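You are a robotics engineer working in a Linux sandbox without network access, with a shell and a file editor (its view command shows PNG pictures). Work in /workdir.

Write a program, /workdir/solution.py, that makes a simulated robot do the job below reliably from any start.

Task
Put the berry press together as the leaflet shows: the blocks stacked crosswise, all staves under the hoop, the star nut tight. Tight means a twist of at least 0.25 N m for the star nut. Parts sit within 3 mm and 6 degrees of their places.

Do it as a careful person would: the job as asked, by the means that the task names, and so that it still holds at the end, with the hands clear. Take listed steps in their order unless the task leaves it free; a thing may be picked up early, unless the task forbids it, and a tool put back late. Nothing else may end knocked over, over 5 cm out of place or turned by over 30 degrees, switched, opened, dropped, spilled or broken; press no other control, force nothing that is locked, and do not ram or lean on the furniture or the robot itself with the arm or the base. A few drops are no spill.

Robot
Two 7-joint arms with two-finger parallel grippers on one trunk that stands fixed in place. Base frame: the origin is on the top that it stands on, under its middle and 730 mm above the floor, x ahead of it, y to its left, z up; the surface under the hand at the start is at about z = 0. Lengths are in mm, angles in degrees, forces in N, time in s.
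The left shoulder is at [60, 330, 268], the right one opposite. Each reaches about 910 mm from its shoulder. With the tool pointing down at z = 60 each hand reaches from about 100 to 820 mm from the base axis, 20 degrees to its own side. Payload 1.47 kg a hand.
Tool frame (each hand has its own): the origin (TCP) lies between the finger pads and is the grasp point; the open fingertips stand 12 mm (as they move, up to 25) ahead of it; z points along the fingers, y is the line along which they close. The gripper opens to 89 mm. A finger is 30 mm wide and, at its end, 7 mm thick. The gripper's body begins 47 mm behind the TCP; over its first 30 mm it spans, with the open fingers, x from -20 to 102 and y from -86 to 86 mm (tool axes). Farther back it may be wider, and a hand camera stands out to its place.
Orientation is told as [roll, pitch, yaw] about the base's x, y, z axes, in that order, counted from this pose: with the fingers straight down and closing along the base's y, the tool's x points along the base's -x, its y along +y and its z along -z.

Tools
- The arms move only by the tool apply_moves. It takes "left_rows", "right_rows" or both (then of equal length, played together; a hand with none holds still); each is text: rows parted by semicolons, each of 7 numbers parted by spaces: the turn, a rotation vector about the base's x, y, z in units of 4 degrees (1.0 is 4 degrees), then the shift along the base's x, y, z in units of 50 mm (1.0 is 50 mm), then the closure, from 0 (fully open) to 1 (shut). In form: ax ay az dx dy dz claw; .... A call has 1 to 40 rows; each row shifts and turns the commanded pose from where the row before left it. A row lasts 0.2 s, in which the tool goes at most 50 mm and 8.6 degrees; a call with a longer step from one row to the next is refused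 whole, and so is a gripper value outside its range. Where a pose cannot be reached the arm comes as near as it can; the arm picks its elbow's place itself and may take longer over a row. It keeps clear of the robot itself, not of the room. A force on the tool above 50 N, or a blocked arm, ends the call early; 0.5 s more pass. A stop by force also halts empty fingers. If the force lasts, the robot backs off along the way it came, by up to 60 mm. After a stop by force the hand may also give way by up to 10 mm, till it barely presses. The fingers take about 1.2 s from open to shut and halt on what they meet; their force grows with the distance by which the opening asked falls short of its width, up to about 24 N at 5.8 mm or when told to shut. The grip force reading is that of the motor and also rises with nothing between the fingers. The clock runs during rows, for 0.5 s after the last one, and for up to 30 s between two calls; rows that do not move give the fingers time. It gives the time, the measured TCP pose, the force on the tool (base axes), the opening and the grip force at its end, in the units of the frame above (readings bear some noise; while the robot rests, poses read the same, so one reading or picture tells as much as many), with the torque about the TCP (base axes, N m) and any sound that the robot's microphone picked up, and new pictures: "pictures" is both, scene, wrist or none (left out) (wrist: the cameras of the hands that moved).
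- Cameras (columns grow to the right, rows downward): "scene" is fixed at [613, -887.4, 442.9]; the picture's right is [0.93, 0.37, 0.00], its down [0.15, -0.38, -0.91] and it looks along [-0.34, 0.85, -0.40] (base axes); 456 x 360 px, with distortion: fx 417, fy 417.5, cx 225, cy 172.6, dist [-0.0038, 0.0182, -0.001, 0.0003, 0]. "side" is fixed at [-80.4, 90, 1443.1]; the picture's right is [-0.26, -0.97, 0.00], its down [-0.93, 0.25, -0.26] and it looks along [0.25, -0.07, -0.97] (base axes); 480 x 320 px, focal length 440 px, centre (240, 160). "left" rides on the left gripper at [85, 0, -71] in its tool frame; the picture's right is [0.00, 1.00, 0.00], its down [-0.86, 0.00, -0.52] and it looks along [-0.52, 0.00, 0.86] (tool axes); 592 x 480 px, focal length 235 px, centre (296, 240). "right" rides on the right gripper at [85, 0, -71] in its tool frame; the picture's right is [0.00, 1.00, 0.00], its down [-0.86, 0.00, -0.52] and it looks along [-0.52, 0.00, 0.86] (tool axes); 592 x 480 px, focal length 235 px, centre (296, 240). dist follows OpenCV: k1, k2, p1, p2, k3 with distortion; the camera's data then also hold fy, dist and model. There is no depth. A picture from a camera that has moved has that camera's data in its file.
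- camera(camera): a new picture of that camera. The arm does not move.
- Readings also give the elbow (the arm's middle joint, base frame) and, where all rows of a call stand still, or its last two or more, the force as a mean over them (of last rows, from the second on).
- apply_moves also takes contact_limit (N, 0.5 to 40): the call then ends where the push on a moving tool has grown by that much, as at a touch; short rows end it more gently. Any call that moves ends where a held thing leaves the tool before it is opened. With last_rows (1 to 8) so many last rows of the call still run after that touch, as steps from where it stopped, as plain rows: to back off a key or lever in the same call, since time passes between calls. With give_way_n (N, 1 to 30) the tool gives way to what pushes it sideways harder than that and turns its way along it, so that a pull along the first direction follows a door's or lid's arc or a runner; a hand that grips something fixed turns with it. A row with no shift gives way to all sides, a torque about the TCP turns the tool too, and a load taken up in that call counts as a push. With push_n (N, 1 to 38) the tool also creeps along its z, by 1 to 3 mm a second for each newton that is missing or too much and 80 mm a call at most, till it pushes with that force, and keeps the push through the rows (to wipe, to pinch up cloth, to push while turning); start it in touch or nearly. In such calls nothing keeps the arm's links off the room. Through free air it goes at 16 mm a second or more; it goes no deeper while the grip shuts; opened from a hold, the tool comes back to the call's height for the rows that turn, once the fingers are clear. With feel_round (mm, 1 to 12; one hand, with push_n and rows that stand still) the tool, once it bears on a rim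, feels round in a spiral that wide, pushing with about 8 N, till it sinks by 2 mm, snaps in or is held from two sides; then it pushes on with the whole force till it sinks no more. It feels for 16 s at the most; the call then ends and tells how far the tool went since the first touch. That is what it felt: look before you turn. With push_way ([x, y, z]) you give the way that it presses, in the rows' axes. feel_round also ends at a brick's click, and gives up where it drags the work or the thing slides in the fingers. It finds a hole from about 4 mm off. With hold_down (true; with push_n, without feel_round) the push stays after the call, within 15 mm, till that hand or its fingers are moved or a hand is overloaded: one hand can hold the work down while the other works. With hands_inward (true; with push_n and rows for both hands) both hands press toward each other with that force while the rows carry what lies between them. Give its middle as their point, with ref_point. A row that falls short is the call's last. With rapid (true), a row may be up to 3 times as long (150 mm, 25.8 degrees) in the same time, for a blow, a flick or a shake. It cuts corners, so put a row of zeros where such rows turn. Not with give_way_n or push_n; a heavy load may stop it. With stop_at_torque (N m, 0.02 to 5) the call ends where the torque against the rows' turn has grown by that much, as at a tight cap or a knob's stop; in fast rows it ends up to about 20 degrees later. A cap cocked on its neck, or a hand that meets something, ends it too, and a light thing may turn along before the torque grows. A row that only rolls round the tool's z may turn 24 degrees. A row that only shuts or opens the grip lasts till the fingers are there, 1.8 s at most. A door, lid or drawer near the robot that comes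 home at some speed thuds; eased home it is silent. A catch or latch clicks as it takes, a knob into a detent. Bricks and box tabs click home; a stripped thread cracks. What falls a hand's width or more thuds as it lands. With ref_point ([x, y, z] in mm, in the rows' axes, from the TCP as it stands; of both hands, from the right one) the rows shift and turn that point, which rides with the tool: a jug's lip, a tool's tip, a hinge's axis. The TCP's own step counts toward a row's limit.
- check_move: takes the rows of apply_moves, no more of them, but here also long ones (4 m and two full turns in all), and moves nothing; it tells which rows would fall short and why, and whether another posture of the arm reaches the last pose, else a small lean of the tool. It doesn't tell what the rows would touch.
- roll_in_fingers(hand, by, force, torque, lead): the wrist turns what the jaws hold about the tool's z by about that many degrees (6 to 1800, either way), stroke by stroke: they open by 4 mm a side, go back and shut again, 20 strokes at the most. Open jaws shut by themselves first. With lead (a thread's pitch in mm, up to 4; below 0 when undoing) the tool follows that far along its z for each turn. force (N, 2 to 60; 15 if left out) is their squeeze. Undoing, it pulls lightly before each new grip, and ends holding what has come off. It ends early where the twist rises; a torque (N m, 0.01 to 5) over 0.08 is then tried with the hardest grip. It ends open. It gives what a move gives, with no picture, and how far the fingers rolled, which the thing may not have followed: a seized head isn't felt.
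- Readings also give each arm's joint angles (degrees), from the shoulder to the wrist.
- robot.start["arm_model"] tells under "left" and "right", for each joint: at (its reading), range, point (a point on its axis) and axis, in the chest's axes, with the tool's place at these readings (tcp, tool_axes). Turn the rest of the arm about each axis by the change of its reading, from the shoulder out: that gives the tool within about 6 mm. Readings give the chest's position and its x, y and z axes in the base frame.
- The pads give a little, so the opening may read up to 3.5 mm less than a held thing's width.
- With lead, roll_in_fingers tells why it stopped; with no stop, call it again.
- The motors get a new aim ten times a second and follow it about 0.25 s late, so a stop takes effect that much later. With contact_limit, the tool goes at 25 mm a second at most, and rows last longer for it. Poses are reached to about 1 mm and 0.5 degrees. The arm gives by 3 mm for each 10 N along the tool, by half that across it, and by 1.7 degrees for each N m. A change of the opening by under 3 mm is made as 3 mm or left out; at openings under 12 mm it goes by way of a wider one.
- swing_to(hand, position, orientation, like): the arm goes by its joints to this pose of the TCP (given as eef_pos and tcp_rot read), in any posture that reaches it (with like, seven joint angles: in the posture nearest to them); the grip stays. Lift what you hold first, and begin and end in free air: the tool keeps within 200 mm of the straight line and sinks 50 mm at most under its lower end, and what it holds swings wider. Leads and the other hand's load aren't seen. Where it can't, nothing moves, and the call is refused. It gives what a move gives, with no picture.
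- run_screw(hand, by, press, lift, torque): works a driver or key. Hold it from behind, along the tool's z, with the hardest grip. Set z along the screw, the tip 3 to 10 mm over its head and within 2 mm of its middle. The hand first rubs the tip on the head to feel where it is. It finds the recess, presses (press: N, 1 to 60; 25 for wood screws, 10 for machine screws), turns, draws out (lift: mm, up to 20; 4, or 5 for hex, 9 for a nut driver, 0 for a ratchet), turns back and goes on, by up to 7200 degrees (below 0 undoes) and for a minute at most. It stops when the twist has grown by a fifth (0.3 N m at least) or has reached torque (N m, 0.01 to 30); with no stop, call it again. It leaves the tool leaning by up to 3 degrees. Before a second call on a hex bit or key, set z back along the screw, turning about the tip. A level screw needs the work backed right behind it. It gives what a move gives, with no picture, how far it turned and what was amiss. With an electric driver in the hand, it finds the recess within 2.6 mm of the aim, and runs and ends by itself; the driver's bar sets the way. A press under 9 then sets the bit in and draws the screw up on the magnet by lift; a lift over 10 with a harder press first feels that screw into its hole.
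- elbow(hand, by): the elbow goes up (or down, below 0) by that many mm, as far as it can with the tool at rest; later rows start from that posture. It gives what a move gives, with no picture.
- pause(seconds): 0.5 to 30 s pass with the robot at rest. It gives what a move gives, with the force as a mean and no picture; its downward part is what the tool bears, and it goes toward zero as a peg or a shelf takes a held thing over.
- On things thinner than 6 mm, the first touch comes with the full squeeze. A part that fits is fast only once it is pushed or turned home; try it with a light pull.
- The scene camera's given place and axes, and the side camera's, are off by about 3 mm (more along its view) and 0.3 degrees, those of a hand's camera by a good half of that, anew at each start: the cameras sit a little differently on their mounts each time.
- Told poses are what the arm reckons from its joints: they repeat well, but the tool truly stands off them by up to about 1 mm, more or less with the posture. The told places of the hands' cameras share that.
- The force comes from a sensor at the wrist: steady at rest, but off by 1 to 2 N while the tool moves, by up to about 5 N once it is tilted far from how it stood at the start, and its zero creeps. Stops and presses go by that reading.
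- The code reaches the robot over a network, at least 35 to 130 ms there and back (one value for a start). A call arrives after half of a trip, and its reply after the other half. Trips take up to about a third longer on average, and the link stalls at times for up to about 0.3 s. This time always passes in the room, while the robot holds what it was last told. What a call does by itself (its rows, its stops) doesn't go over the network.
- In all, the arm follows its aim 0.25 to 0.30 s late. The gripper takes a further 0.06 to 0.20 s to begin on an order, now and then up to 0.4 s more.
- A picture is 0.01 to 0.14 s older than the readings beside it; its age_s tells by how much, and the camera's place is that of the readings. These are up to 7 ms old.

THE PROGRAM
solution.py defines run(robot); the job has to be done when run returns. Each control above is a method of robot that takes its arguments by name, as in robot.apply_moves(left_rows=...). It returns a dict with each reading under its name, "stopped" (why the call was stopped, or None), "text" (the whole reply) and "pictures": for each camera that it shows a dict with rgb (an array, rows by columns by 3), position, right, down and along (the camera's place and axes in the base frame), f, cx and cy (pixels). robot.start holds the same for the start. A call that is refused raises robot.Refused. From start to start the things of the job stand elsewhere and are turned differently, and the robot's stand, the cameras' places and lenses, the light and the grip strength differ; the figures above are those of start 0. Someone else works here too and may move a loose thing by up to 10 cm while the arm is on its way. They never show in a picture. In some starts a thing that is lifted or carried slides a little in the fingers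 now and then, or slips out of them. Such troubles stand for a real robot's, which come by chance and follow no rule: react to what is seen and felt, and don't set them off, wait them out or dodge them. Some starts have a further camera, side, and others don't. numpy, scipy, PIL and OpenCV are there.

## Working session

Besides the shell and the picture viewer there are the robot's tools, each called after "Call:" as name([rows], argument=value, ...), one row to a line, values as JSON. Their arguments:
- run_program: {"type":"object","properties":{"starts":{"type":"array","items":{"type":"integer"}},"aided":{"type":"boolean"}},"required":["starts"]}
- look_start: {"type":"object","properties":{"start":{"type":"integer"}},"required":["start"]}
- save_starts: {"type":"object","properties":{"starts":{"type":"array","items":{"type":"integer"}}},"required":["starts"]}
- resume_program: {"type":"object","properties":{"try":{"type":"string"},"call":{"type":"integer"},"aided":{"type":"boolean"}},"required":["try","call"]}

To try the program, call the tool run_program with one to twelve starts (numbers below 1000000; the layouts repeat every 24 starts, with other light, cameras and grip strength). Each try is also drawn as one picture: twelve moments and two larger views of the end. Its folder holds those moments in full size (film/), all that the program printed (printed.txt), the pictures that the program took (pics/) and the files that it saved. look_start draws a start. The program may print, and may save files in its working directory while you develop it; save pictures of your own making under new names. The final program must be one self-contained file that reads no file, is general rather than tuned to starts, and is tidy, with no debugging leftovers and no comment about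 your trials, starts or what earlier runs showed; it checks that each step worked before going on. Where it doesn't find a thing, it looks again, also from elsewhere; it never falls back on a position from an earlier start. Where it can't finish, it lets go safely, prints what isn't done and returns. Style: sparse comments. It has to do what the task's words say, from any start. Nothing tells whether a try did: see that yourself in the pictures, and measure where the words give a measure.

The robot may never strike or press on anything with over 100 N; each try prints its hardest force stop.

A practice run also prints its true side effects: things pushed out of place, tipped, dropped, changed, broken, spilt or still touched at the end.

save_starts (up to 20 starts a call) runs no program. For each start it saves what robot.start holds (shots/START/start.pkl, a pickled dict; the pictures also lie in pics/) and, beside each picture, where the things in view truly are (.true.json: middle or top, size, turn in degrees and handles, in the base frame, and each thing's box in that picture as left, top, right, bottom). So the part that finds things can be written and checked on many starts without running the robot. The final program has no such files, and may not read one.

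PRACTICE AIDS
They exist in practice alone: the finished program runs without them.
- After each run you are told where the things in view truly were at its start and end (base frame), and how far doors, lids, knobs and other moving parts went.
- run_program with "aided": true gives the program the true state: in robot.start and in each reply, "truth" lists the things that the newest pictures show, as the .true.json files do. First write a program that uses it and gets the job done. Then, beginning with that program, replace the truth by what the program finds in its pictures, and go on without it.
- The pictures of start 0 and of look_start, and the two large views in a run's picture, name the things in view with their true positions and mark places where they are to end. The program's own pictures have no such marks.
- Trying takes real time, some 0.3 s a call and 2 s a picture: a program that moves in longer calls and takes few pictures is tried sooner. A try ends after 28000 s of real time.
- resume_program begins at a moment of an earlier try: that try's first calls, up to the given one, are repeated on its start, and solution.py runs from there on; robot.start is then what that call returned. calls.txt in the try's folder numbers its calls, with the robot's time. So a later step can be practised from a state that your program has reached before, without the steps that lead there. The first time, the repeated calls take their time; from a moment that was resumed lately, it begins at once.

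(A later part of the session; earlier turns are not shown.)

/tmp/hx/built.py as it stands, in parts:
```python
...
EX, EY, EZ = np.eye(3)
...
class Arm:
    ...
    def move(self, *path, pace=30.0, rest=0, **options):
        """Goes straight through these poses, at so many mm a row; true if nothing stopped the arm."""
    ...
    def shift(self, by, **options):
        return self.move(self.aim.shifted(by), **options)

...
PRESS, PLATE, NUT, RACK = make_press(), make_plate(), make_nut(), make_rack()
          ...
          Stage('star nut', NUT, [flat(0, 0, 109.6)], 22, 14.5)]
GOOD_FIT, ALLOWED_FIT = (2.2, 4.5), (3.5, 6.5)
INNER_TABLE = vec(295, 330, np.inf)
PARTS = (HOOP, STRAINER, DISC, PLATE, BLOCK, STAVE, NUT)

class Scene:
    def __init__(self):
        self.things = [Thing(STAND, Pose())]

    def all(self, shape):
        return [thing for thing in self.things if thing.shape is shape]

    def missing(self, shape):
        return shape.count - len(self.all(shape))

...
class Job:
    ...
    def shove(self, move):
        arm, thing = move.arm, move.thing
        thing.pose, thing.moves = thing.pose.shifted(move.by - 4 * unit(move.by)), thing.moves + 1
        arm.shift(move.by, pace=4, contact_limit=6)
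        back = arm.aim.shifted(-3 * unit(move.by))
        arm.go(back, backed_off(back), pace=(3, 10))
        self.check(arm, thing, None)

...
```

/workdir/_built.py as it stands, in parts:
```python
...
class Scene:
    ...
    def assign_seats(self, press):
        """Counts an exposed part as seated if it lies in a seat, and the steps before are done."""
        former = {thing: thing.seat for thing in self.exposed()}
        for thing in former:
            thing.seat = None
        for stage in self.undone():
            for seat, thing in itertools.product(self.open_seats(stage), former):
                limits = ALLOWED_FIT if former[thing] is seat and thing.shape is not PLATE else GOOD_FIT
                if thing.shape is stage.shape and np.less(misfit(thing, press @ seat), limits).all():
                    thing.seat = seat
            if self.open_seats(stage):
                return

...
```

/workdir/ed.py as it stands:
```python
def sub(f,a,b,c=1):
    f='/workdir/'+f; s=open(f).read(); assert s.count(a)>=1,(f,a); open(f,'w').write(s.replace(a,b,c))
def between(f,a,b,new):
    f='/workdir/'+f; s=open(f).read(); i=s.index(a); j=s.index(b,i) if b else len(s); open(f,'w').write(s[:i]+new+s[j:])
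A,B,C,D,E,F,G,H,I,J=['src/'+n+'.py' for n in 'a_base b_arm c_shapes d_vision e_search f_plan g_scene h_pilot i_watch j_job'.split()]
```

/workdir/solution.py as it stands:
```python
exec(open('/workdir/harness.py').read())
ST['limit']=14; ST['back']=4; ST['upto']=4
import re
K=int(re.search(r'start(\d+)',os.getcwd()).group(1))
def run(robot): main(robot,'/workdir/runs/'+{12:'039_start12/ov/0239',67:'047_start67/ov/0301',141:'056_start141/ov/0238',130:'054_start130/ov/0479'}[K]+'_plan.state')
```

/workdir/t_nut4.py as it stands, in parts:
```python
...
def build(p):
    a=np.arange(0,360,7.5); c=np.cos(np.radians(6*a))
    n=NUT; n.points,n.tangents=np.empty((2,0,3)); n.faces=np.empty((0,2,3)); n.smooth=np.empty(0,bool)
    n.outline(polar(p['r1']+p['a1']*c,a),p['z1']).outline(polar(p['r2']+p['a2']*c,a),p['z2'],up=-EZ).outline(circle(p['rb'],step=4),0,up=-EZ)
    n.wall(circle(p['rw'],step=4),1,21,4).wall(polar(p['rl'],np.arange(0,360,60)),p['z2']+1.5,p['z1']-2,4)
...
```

```bash
cd /workdir && grep -vE '^\s*[0-9]+\s+[0-9]+\s+[0-9]+\s+\. ' runs/062_start12/log.txt | cut -c1-190 | head -90
```

```text
 239     0  228 PLAN drag 0.1s half plate (367.3 -70.8 48.1) y-87.0 t0.0 sc0.62L right (339.7 -74.1 49.9) gap 8.7
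 245   335  235    refine half plate (367.5 -70.2 47.6) y-87.2 t0.0 sc0.63L moved (0.2 0.7 0.0) 0.2 ERR(0.5 0.8 -0.4) true y-86.0 t0 
 248   340  243    refine half plate (367.3 -70.1 47.6) y-86.8 t0.0 sc0.51L moved (-0.2 -0.0 -0.0) 0.4 ERR(-0.7 0.9 -0.4) true y-86.0 t0 True
 248   340  243    press moved (-0.0 0.2 0.0) 0.11 (339.7 -73.9 8.5 0.0 0.0 0.0)
 250   342  255    refine half plate (367.1 -70.0 48.1) y-86.0 t0.0 sc0.52L moved (0.8 0.8 0.0) 2.4 ERR(0.1 1.0 0.1) true y-87.0 t0 True
 250   342  255    press moved (0.0 -0.1 0.0) 0.02 (339.7 -74.0 8.5 0.0 0.0 0.0)
 252   344  267    refine half plate (367.5 -70.5 48.1) y-86.9 t0.0 sc0.51L moved (1.2 1.1 0.0) 1.1 ERR(-0.5 1.5 0.1) true y-88.0 t0 True
 252   344  267    press moved (0.0 0.1 0.0) 0.01 (339.8 -73.9 8.5 0.0 0.0 0.0)
 271   364  286 AUDIT 5
 271   364  286    press moved (0.0 -0.4 0.0) 0.09 (339.8 -74.3 7.7 -0.0 -0.1 -0.1)
 271   364  286    refine half plate (313.6 -75.4 47.6) y90.0 t0.2 sc0.61L moved (-0.5 -0.3 0.0) 0.6 ERR(-0.4 -0.4 -0.4) true y90.0 t0 True
 271   364  286    refine half plate (367.3 -71.7 47.4) y-88.3 t0.1 sc0.65L moved (0.1 0.0 0.0) 0.0 ERR(-0.7 0.3 -0.6) true y-88.0 t0 True
 271   364  286      half plate (367.3 -71.7 47.4) y-88.3 t0.1 sc0.65L LOOSE ERR(-0.7 0.3 -0.6) true y-88.0 t0 
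 271   364  287 PLAN drag 0.0s half plate (367.3 -71.7 47.4) y-88.3 t0.1 sc0.65L right (339.8 -74.3 49.9) gap 8.8
 277   373  294    refine half plate (367.6 -70.9 47.6) y-88.2 t0.0 sc0.62L moved (0.2 0.8 0.0) 0.2 ERR(-0.4 1.1 -0.4) true y-88.0 t0 
 280   377  301    refine half plate (367.6 -71.0 47.6) y-87.9 t0.0 sc0.51L moved (0.0 -0.3 -0.0) 0.3 ERR(-0.4 1.0 -0.4) true y-88.0 t0 True
 280   377  301    press moved (0.1 0.3 0.0) 0.10 (339.9 -74.0 8.4 0.0 0.0 0.0)
 282   379  312    refine half plate (367.9 -71.2 48.0) y-88.0 t0.0 sc0.53L moved (1.3 0.9 -0.1) 0.9 ERR(-0.1 0.8 -0.0) true y-88.0 t0 True
 282   379  312    press moved (-0.2 0.0 0.0) 0.01 (339.7 -74.0 8.3 -0.0 0.0 0.0)
 284   381  324    refine half plate (368.0 -71.1 47.9) y-88.2 t0.0 sc0.55L moved (1.3 1.0 -0.0) 0.8 ERR(0.0 0.9 -0.1) true y-88.0 t0 True
 284   381  324    press moved (0.2 0.2 0.0) 0.02 (339.9 -73.7 8.4 0.0 0.0 0.0)
 286   383  336    refine half plate (368.1 -71.4 48.0) y-88.6 t0.0 sc0.57L moved (1.2 0.8 -0.0) 0.5 ERR(0.1 0.6 -0.0) true y-89.0 t0 True
 286   383  336    press moved (0.0 -0.0 0.0) 0.01 (339.9 -73.8 8.4 0.0 0.0 -0.0)
 305   403  355 AUDIT 5
 305   403  355    press moved (-0.1 -0.5 0.0) 0.07 (339.8 -74.3 8.1 0.0 0.0 -0.1)
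 305   403  355    refine half plate (313.9 -75.1 47.6) y89.5 t0.2 sc0.61L moved (0.3 0.1 0.0) 0.5 ERR(-0.1 -0.1 -0.4) true y89.0 t0 True
 305   403  355    refine half plate (367.8 -72.4 47.7) y-89.0 t0.0 sc0.65L moved (0.1 0.0 0.0) 0.1 ERR(-0.2 -0.4 -0.3) true y-89.0 t0 True
 305   403  355      half plate (367.8 -72.4 47.7) y-89.0 t0.0 sc0.65L LOOSE ERR(-0.2 -0.4 -0.3) true y-89.0 t0 
 305   403  355 PLAN drag 0.0s half plate (367.8 -72.4 47.7) y-89.0 t0.0 sc0.65L right (339.8 -74.3 49.9) gap 8.8
 311   412  362    refine half plate (367.8 -71.4 47.6) y-88.8 t0.0 sc0.61L moved (0.0 0.9 0.0) 0.1 ERR(-0.2 0.6 -0.4) true y-89.0 t0 
 314   416  369    refine half plate (367.9 -71.6 47.6) y-88.6 t0.0 sc0.50L moved (0.1 -0.3 -0.0) 0.2 ERR(-0.1 0.4 -0.4) true y-89.0 t0 True
 314   416  369    press moved (-0.1 0.2 0.0) 0.11 (339.8 -74.0 8.3 0.0 0.0 0.0)
 316   418  381    refine half plate (367.5 -70.9 47.9) y-87.0 t0.0 sc0.48L moved (0.8 0.9 -0.0) 2.3 ERR(-0.5 1.1 -0.1) true y-89.0 t0 True
 316   418  381    press moved (-0.0 0.1 0.0) 0.00 (339.7 -73.9 8.2 0.0 0.0 0.0)
 318   420  394    refine half plate (367.7 -71.1 47.8) y-87.4 t0.0 sc0.48L moved (1.2 0.9 0.0) 1.0 ERR(-0.3 1.9 -0.2) true y-89.0 t0 True
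 318   420  394    press moved (0.0 -0.0 0.0) 0.01 (339.8 -74.0 8.4 0.0 0.0 0.0)
 320   422  408    refine half plate (367.7 -71.2 48.1) y-87.4 t0.0 sc0.41L moved (1.0 0.8 0.0) 1.3 ERR(-0.3 1.8 0.1) true y-89.0 t0 True
 320   422  408    press moved (0.2 0.0 0.0) 0.04 (340.0 -74.0 8.4 0.0 0.0 -0.0)
 339   442  427 AUDIT 5
 339   442  427    press moved (-0.2 -0.3 0.0) 0.04 (339.8 -74.3 7.9 0.0 -0.0 -0.1)
 339   442  427    refine half plate (314.0 -74.9 47.6) y89.0 t0.2 sc0.60L moved (0.1 -0.0 0.0) 0.5 ERR(0.0 0.1 -0.4) true y89.0 t0 True
 339   442  427    refine half plate (367.9 -72.7 47.5) y-89.2 t0.0 sc0.65L moved (0.0 0.0 0.0) 0.0 ERR(-0.1 0.3 -0.5) true y-89.0 t0 True
 339   442  427      half plate (367.9 -72.7 47.5) y-89.2 t0.0 sc0.65L LOOSE ERR(-0.1 0.3 -0.5) true y-89.0 t0 
 339   442  427 PLAN drag 0.0s half plate (367.9 -72.7 47.5) y-89.2 t0.0 sc0.65L right (339.8 -74.3 49.9) gap 8.7
 345   450  435    refine half plate (367.8 -71.7 47.6) y-89.2 t0.0 sc0.62L moved (-0.1 1.0 0.0) 0.0 ERR(-0.2 1.3 -0.4) true y-89.0 t0 
 348   455  442    refine half plate (368.0 -71.9 47.6) y-89.1 t0.0 sc0.51L moved (0.2 -0.2 0.0) 0.1 ERR(0.0 1.1 -0.4) true y-89.0 t0 True
 348   455  442    press moved (0.0 0.4 0.0) 0.07 (339.9 -73.9 8.4 0.0 0.0 0.0)
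 350   456  455    refine half plate (368.0 -71.1 48.0) y-87.1 t0.0 sc0.48L moved (1.2 0.8 0.0) 2.4 ERR(0.0 1.9 -0.0) true y-89.0 t0 True
 350   456  455    press moved (0.1 0.3 0.0) 0.01 (340.0 -73.7 8.2 0.0 0.0 0.0)
 352   458  467    refine half plate (368.1 -71.4 47.8) y-87.7 t0.0 sc0.50L moved (1.2 0.6 -0.0) 0.8 ERR(0.1 1.6 -0.2) true y-89.0 t0 True
 352   458  467    press moved (-0.2 -0.1 0.0) 0.09 (339.8 -73.8 8.3 0.0 0.0 -0.1)
 354   460  479    refine half plate (368.1 -72.1 47.9) y-89.0 t0.0 sc0.56L moved (1.3 0.6 -0.0) 0.1 ERR(0.1 0.9 -0.1) true y-89.0 t0 True
 354   460  479    press moved (0.0 -0.2 0.0) 0.04 (339.8 -74.0 8.5 0.0 0.0 -0.0)
 373   481  497 AUDIT 5
 373   481  497    press moved (-0.1 -0.1 0.0) 0.06 (339.7 -74.1 7.8 0.0 0.0 -0.1)
 373   481  497    refine half plate (313.8 -74.6 47.6) y89.2 t0.2 sc0.61L moved (-0.1 0.2 0.0) 0.2 ERR(-0.2 0.4 -0.4) true y89.0 t0 True
 373   481  498    refine half plate (367.8 -72.3 47.4) y-89.1 t0.0 sc0.66L moved (0.0 0.0 -0.0) 0.0 ERR(-0.2 0.7 -0.6) true y-89.0 t0 True
 373   481  498      half plate (367.8 -72.3 47.4) y-89.1 t0.0 sc0.66L LOOSE ERR(-0.2 0.7 -0.6) true y-89.0 t0 
 373   481  498 PLAN drag 0.0s half plate (367.8 -72.3 47.4) y-89.1 t0.0 sc0.66L right (339.7 -74.1 49.9) gap 8.7
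 379   489  505    refine half plate (368.2 -72.0 47.7) y-89.3 t0.0 sc0.63L moved (0.3 0.4 0.1) 0.2 ERR(0.2 1.0 -0.3) true y-89.0 t0 
 382   494  511    refine half plate (368.1 -71.9 47.7) y-89.0 t0.0 sc0.51L moved (-0.0 -0.1 0.0) 0.3 ERR(0.1 1.1 -0.3) true y-89.0 t0 True
 382   494  511    press moved (-0.0 0.2 0.0) 0.11 (339.7 -73.9 8.3 0.0 0.0 0.0)
 384   496  524    refine half plate (367.9 -71.7 47.9) y-87.0 t0.0 sc0.45L moved (1.1 0.1 0.0) 2.4 ERR(-0.1 1.3 -0.1) true y-89.0 t0 True
 384   496  524    press moved (0.2 -0.3 0.0) 0.00 (339.9 -74.2 8.4 0.0 0.0 0.0)
 386   497  536    refine half plate (367.7 -71.6 48.0) y-87.4 t0.0 sc0.43L moved (0.9 0.9 -0.0) 1.1 ERR(-0.3 1.4 0.0) true y-89.0 t0 True
 386   497  536    press moved (-0.2 0.3 0.0) 0.00 (339.7 -73.9 8.3 0.0 0.0 0.0)
 388   499  549    refine half plate (367.2 -71.6 47.9) y-87.4 t0.0 sc0.37L moved (0.7 0.6 0.0) 1.2 ERR(-0.8 1.4 -0.1) true y-89.0 t0 True
 388   499  549    press moved (0.1 0.1 0.0) 0.02 (339.8 -73.8 8.5 0.0 0.0 0.0)
 407   520  568 AUDIT 5
 407   520  568    press moved (-0.1 -0.2 0.0) 0.03 (339.7 -74.0 8.0 0.1 0.1 -0.0)
 407   520  568    refine half plate (313.7 -75.1 47.7) y89.2 t0.2 sc0.64L moved (-0.1 -0.5 0.1) 0.0 ERR(-0.3 -0.1 -0.3) true y89.0 t0 True
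 407   520  568    refine half plate (368.0 -72.6 47.6) y-89.1 t0.1 sc0.64L moved (0.0 0.0 0.0) 0.0 ERR(-0.0 0.4 -0.4) true y-89.0 t0 True
 407   520  568      half plate (368.0 -72.6 47.6) y-89.1 t0.1 sc0.64L LOOSE ERR(-0.0 0.4 -0.4) true y-89.0 t0 
 407   520  568 PLAN drag 0.0s half plate (368.0 -72.6 47.6) y-89.1 t0.1 sc0.64L right (339.7 -74.0 49.9) gap 8.6
 413   528  576    refine half plate (368.3 -71.9 47.6) y-89.2 t0.0 sc0.62L moved (0.3 0.8 0.0) 0.1 ERR(0.3 1.1 -0.4) true y-89.0 t0 
 416   533  584    refine half plate (368.2 -72.2 47.7) y-89.2 t0.0 sc0.52L moved (-0.1 -0.3 0.0) 0.1 ERR(0.2 0.8 -0.3) true y-89.0 t0 True
 416   533  584    press moved (0.1 0.1 0.0) 0.05 (339.8 -74.0 8.5 0.0 0.0 0.0)
 418   535  598    refine half plate (368.2 -72.1 48.1) y-88.1 t0.0 sc0.49L moved (1.3 0.3 -0.0) 1.4 ERR(0.2 0.9 0.1) true y-89.0 t0 True
 418   535  598    press moved (0.0 -0.2 0.0) 0.02 (339.8 -74.2 8.6 0.0 0.0 0.0)
 420   536  613    refine half plate (368.0 -71.9 48.2) y-87.3 t0.0 sc0.46L moved (1.1 0.5 0.0) 1.7 ERR(0.0 1.1 0.2) true y-89.0 t0 True
 420   536  613    press moved (-0.3 -0.1 0.0) 0.02 (339.5 -74.2 8.3 0.0 0.0 0.0)
 422   538  628    refine half plate (367.7 -71.7 47.9) y-87.4 t0.0 sc0.41L moved (1.1 0.8 0.0) 1.3 ERR(-0.3 1.3 -0.1) true y-89.0 t0 True
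 422   538  628    press moved (0.1 0.3 0.0) 0.04 (339.6 -73.9 8.4 0.0 0.0 -0.0)
 441   558  649 AUDIT 5
 441   558  649    press moved (0.3 -0.2 0.0) 0.07 (339.9 -74.1 7.9 0.1 -0.0 -0.1)
 441   558  650    refine half plate (313.8 -75.0 47.7) y88.9 t0.2 sc0.61L moved (-0.0 0.0 0.0) 0.3 ERR(-0.2 0.0 -0.3) true y89.0 t0 True
 441   558  650    refine half plate (368.2 -72.8 47.5) y-89.5 t0.1 sc0.65L moved (0.0 0.0 -0.0) 0.0 ERR(0.2 0.2 -0.5) true y-89.0 t0 True
 441   558  650      half plate (368.2 -72.8 47.5) y-89.5 t0.1 sc0.65L LOOSE ERR(0.2 0.2 -0.5) true y-89.0 t0 
 441   558  650 PLAN drag 0.0s half plate (368.2 -72.8 47.5) y-89.5 t0.1 sc0.65L right (339.9 -74.1 49.9) gap 8.6
 447   567  658    refine half plate (368.6 -72.0 47.7) y-89.4 t0.0 sc0.63L moved (0.4 0.7 0.1) 0.1 ERR(0.6 1.0 -0.3) true y-89.0 t0 
```

```bash
cd /workdir && grep -E 'PLAN|LOOSE|ABORT|END' runs/062_start12/log.txt | cut -c1-150 | tail -8; head -8 runs/061_start67/log.txt | cut -c1-170; ls runs/061_start67/film runs/061_start67/pics | head -24; grep -n -i -E 'inject' runs/047_start67/log.txt runs/047_start67/solution.py | head -5; sed -n '/^ 2[3-9][0-9] /p' runs/047_start67/log.txt | grep -vE '\s\. ' | cut -c1-170 | tail -14
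```

```text
 612   755 1029 PLAN drag 0.0s half plate (367.7 -73.1 47.9) y-90.3 t0.1 sc0.66L right (339.5 -74.2 49.9) gap 8.6
 646   794 1107      half plate (367.7 -73.2 47.2) y-90.3 t0.1 sc0.66L LOOSE ERR(-0.3 0.8 -0.8) true y-90.0 t0 
 646   794 1107 PLAN drag 0.0s half plate (367.7 -73.2 47.2) y-90.3 t0.1 sc0.66L right (339.4 -74.2 49.9) gap 8.5
 680   833 1177      half plate (367.9 -73.2 47.3) y-90.0 t0.1 sc0.66L LOOSE ERR(-0.1 0.8 -0.7) true y-90.0 t0 
 680   833 1177 PLAN drag 0.0s half plate (367.9 -73.2 47.3) y-90.0 t0.1 sc0.66L right (339.5 -74.4 49.9) gap 8.5
 714   872 1247      half plate (367.8 -73.3 47.4) y-90.6 t0.1 sc0.65L LOOSE ERR(-0.2 0.7 -0.6) true y-91.0 t0 
 714   872 1247 ABORT 2 seated, best 2
 714   872 1247 END undone ['half plates', 'lower blocks', 'upper blocks', 'thrust disc', 'staves', 'hoop', 'star nut'] robot time 1008
 301     0  258 PLAN drag 0.1s half plate (315.6 29.3 47.3) y85.0 t0.1 sc0.63L right (339.8 25.5 49.9) gap 5.7
 302   374  259       . swing l (269.5 470.5 349.9) (-0.1 0.0 -79.9) F (-0.2 0.0 0.1) op 88.9 j7 66 
 303   376  260       . apply r (269.3 -470.1 349.9) (0.2 -0.1 80.0) F (-0.1 -0.2 0.2) op 0.0 j7 66 
 304   380  263       . swing r (308.8 30.4 210.9) (-0.2 0.1 -5.0) F (-0.3 -0.3 0.2) op 0.0 j7 -120 
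 306   380  264   GONE ['half plate (315.6 29.3 47.6) y85.0 t0.0 sc0.63L']
 306   380  264 TROUBLE could not make out or take hold of: half plate
 306   380  264 FIND ([array([315.59,  29.32,  47.6 ])],) 0
 307   385  267       . swing r (268.9 -469.8 350.0) (-0.2 -0.1 79.8) F (0.0 -0.4 0.1) op 0.0 j7 66 
runs/061_start67/film:
00_0s.png
01_53s.png
02_163s.png
03_265s.png
04_409s.png
05_828s.png
06_1025s.png
07_1443s.png
08_1789s.png
09_2206s.png
10_3020s.png
11_3211s.png

runs/061_start67/pics:
1001_right.json
1001_right.png
1004_right.json
1004_right.png
1007_right.json
1007_right.png
1010_right.json
1010_right.png
1013_right.json
runs/047_start67/log.txt:1:   0     0    0 INJECT plan {19: 0.3314651999218019}
runs/047_start67/log.txt:838: 922  1440 1703 INJECT drop star nut share 0.33 (339.2 26.1 190.7)
runs/047_start67/log.txt:842: 925  1444 1706 TROUBLE injected drop
runs/047_start67/solution.py:5:inject(plan)
```

View /workdir/runs/061_start67/film.png

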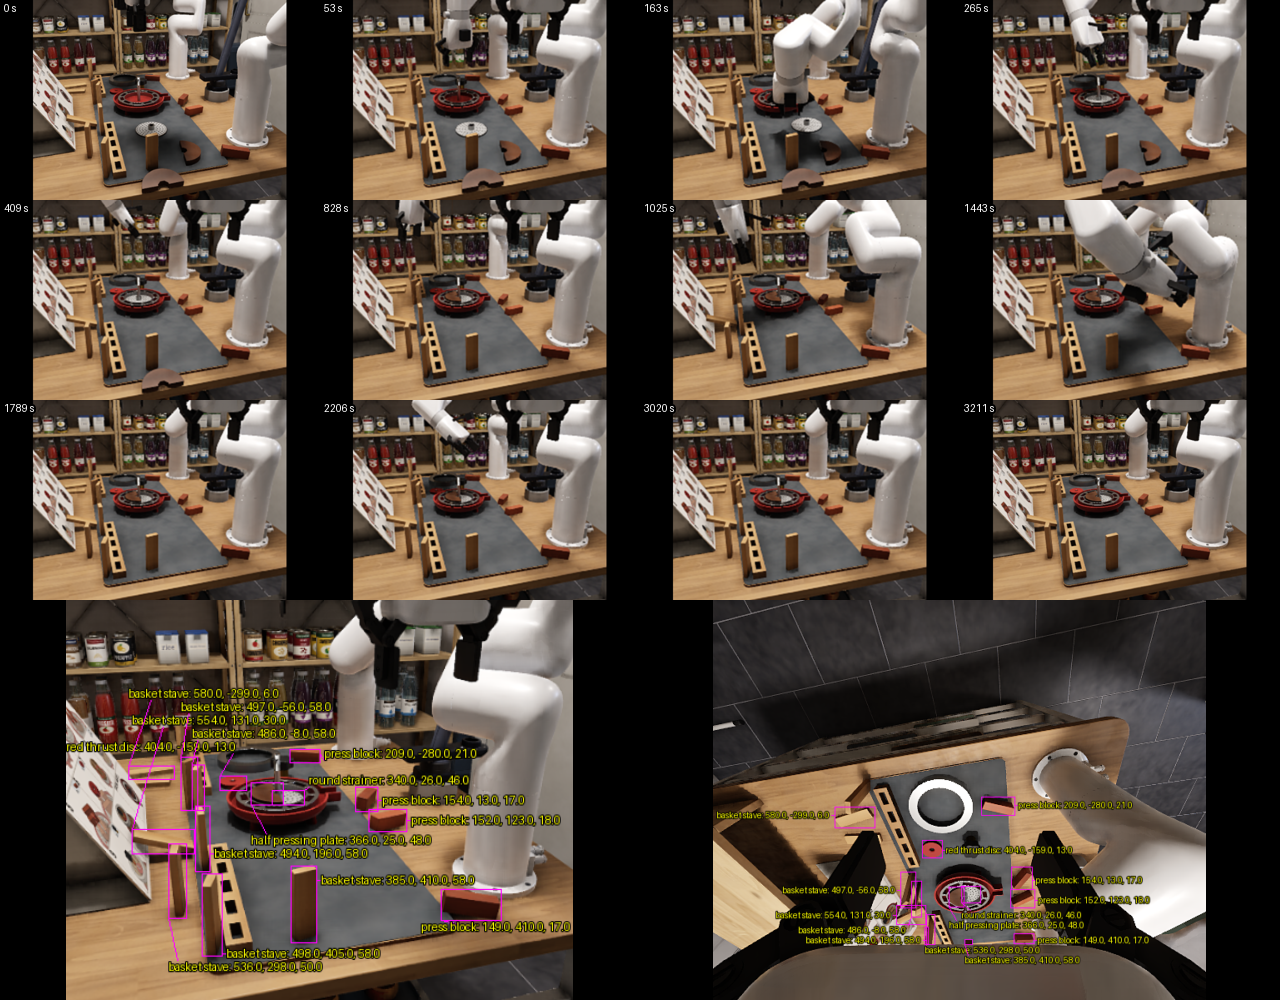

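```bash
cd /workdir; ls -l --time-style=full-iso runs/061_start67/film.png runs/062_start12/film.png runs/062_start12/built.py runs/061_start67/built.py runs/060_start3*/film.png runs/060_start300/solution.py | awk '{print $7,$9}' | cut -c1-8,19-; ls -l --time-style=full-iso runs/060_start3*/pics/005_left.png | awk '{print $7,$9}' | cut -c1-8,19-
python - <<'E'
from ed import *
sub(G,"""                limits = ALLOWED_FIT if former[thing] is seat and thing.shape is not PLATE else GOOD_FIT
""","""                limits = tolerance(thing, former[thing] is seat)
""")
sub(G,"GOOD_FIT, ALLOWED_FIT = (2.2, 4.5), (3.5, 6.5)\n","GOOD_FIT, FAIR_FIT, ALLOWED_FIT = (2.2, 4.5), (2.8, 5.5), (3.5, 6.5)\n")
sub(G,"""class Scene:
""",'''def tolerance(thing, was_seated):
    """The misfit that passes. A half plate may be pushed by its mate, and may resist being dragged."""
    if thing.shape is PLATE:
        return FAIR_FIT if thing.moves > 3 else GOOD_FIT
    return ALLOWED_FIT if was_seated else GOOD_FIT


class Scene:
''')
sub(J,"""        arm, thing = move.arm, move.thing
        arm.shift(-9 * EZ, pace=1.3, contact_limit=3)
""","""        arm, thing = move.arm, move.thing
        thing.moves += 1
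        arm.shift(-9 * EZ, pace=1.3, contact_limit=3)
""")
E
diff -r /tmp/src_ctx15a src; python -c "import dev; open('solution.py','w').write(dev.build())"; python -m py_compile solution.py && python -m pyflakes solution.py 2>&1 | head; grep -n '.\{121,\}' solution.py; grep -n -E 'open\(|pickle|truth|/workdir' solution.py; nproc; free -g | head -2; ps aux --sort=-%cpu | head -4 | cut -c1-150; df -h /workdir | tail -1
```

```text
00:00:00 runs/060_start300/film.png
06:00:04 runs/060_start300/solution.py
00:00:00 runs/060_start301/film.png
00:00:00 runs/060_start302/film.png
00:00:00 runs/060_start303/film.png
00:00:00 runs/060_start304/film.png
00:00:00 runs/060_start305/film.png
00:00:00 runs/060_start306/film.png
00:00:00 runs/060_start307/film.png
00:00:00 runs/060_start308/film.png
00:00:00 runs/060_start309/film.png
00:00:00 runs/060_start310/film.png
00:00:00 runs/060_start311/film.png
09:28:20 runs/061_start67/built.py
00:00:00 runs/061_start67/film.png
10:20:02 runs/062_start12/built.py
00:00:00 runs/062_start12/film.png
00:00:00 runs/060_start300/pics/005_left.png
00:00:00 runs/060_start301/pics/005_left.png
00:00:00 runs/060_start302/pics/005_left.png
00:00:00 runs/060_start303/pics/005_left.png
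00:00:00 runs/060_start304/pics/005_left.png
00:00:00 runs/060_start305/pics/005_left.png
00:00:00 runs/060_start306/pics/005_left.png
00:00:00 runs/060_start307/pics/005_left.png
00:00:00 runs/060_start308/pics/005_left.png
00:00:00 runs/060_start309/pics/005_left.png
00:00:00 runs/060_start310/pics/005_left.png
00:00:00 runs/060_start311/pics/005_left.png
diff -r /tmp/src_ctx15a/g_scene.py src/g_scene.py
32c32
< GOOD_FIT, ALLOWED_FIT = (2.2, 4.5), (3.5, 6.5)
---
> GOOD_FIT, FAIR_FIT, ALLOWED_FIT = (2.2, 4.5), (2.8, 5.5), (3.5, 6.5)
36a37,43
> def tolerance(thing, was_seated):
>     """The misfit that passes. A half plate may be pushed by its mate, and may resist being dragged."""
>     if thing.shape is PLATE:
>         return FAIR_FIT if thing.moves > 3 else GOOD_FIT
>     return ALLOWED_FIT if was_seated else GOOD_FIT
> 
> 
103c110
<                 limits = ALLOWED_FIT if former[thing] is seat else GOOD_FIT
---
>                 limits = tolerance(thing, former[thing] is seat)
diff -r /tmp/src_ctx15a/i_watch.py src/i_watch.py
192c192,196
<         fit(thing, views, others, SLID if thing.level else NUDGED, (5, 4, 3, 2, 2))
---
>         slides = [Thing(PLATE, thing.pose @ Pose(by * EX)) for by in (-3.5, 3.5) if thing.shape is PLATE]
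>         for probe in (thing, *slides):
>             fit(probe, views, others, SLID if thing.level else NUDGED, (5, 4, 3, 2, 2))
>             if probe.score > thing.score + 0.02:
>                 thing.pose, thing.score = probe.pose, probe.score
diff -r /tmp/src_ctx15a/j_job.py src/j_job.py
130,131c130,132
<         """Slides the thing along under the fingertips, which go farther as they slip on it."""
<         arm, thing, goal = move.arm, move.thing, move.goal
---
>         """Slides the thing along under the fingertips; in steps and by sight, as they may slip on it."""
>         arm, thing = move.arm, move.thing
>         thing.moves += 1
133,136c134,144
<         start = flat(*thing.pose.t, heading(thing.pose.R[:, 0]))
<         end, hold = Pose((*goal.t[:2], start.t[2]), goal.R), start.inv() @ arm.aim
<         arm.move(*(start.toward(end, share) @ hold for share in np.linspace(0, 3, 13)), pace=2, push_n=4)
<         thing.pose, thing.level = start.toward(end, 0.7), True
---
>         for _ in range(4):
>             views = [arm.look()]
>             self.watch.review(thing, views)
>             seat = self.watch.refine_press(views) @ move.goal.seat
>             start = flat(*thing.pose.t[:2], seat.t[2], heading(thing.pose.R[:, 0]))
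>             thing.pose, thing.level, hold = start, True, start.inv() @ arm.aim
>             slip = norm((hold.t - move.pick.grasp.pose.t)[:2])
>             if slip > 7 or np.less(misfit(thing, seat), (1.2, 2.5)).all():
>                 break
>             arm.move(*(start.toward(seat, share) @ hold for share in np.linspace(0, 1, 6)), pace=2, push_n=4)
>             thing.pose = start.toward(seat, 0.5)
251,254c259,260
<         mates = [other for other in self.scene.all(PLATE) if seat and other.seat and thing.shape is PLATE]
<         for mate in mates:
<             mate.seat = None
<         if not mates and self.watch.review(thing, views) and thing.level:
---
>         mated = seat and thing.shape is PLATE and any(plate.seat for plate in self.scene.all(PLATE))
>         if not mated and self.watch.review(thing, views) and thing.level:
python3.13: No module named pyflakes
2
               total        used        free      shared  buff/cache   available
Mem:               3           0           3           0           0           3
USER       PID %CPU %MEM    VSZ   RSS TTY      STAT START   TIME COMMAND
root         1  0.6  0.4  69264 16876 ?        S<Ll Dec28  13:13 /process_api --firecracker-init --addr 0.0.0.0:2024 --max-ws-buffer-size 32768 --bloc
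root     13264  0.3  0.0      0     0 ?        I    Dec29   4:26 [kdamond.0]
/dev/vda        252G   48G   34G  60% /
```

```bash
cd /workdir && for r in 058 056 054; do for d in runs/${r}_start*; do echo $d $(date -r $d/built.py +%T) $(date -r $d/log.txt +%T) $(tail -1 $d/log.txt | cut -c1-16,17-22); done; done; for d in runs/060_start*; do echo $d $(date -r $d/solution.py +%T) $(date -r $d +%T); done
```

```text
runs/058_start120 05:02:53 05:32:36 650 1265 1784 END un
runs/058_start121 05:03:06 05:36:24 842 1451 1998 END un
runs/058_start122 05:03:03 05:35:57 790 1475 1973 END un
runs/058_start131 05:02:52 05:35:38 820 1445 1966 END un
runs/058_start132 05:03:05 05:34:01 734 1342 1856 END un
runs/058_start139 05:02:52 05:44:12 1273 1980 2479 END un
runs/058_start141 05:02:52 05:40:15 1043 1692 2243 END un
runs/058_start143 05:03:06 05:36:19 745 1412 1993 END un
runs/056_start128 02:32:38 03:04:49 723 1324 1931 END un
runs/056_start136 02:33:11 03:08:02 716 1414 2092 END un
runs/056_start137 02:32:52 03:05:22 711 1312 1950 END un
runs/056_start139 02:32:52 03:05:50 756 1383 1978 END un
runs/056_start141 02:33:10 02:46:16 403 537 787 END un
runs/056_start142 02:33:09 03:09:14 826 1531 2165 END un
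runs/056_start143 02:32:35 03:07:29 780 1397 2094 END un
runs/056_start146 02:32:37 03:10:03 902 1526 2246 END un
runs/056_start148 02:32:53 03:11:21 700 1334 2308 END un
runs/056_start198 02:32:53 03:35:18 1174 1623 3745 END un
runs/056_start201 02:33:11 03:06:33 680 1339 2002 END un
runs/056_start202 02:32:36 03:16:28 1154 1917 2632 END un
runs/054_start113 23:09:41 23:46:01 711 1340 2179 END un
runs/054_start115 23:09:42 23:52:26 1005 1701 2564 END un
runs/054_start117 23:09:39 23:46:07 708 1328 2187 END un
runs/054_start118 23:09:11 23:54:23 1043 1770 2711 END un
runs/054_start119 23:09:10 23:48:25 777 1393 2354 END un
runs/054_start124 23:09:24 23:47:49 650 1329 2305 END un
runs/054_start125 23:09:41 23:42:12 591 1186 1951 END un
runs/054_start126 23:09:25 00:06:31 1689 2475 3426 END un
runs/054_start127 23:09:11 23:44:25 670 1289 2114 END un
runs/054_start129 23:09:11 23:56:48 1221 1890 2856 END un
runs/054_start130 23:09:26 00:02:58 1276 2094 3212 END un
runs/054_start133 23:09:26 23:44:35 652 1236 2109 END un
runs/060_start300 06:00:04 06:58:13
runs/060_start301 06:00:16 06:44:59
runs/060_start302 06:00:29 06:47:32
runs/060_start303 06:00:30 06:46:34
runs/060_start304 06:00:04 06:53:35
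runs/060_start305 06:00:03 06:50:12
runs/060_start306 06:00:17 06:57:26
runs/060_start307 06:00:15 06:45:00
runs/060_start308 06:00:31 06:41:53
runs/060_start309 06:00:03 06:42:48
runs/060_start310 06:00:16 06:52:21
runs/060_start311 06:00:32 07:46:05
```

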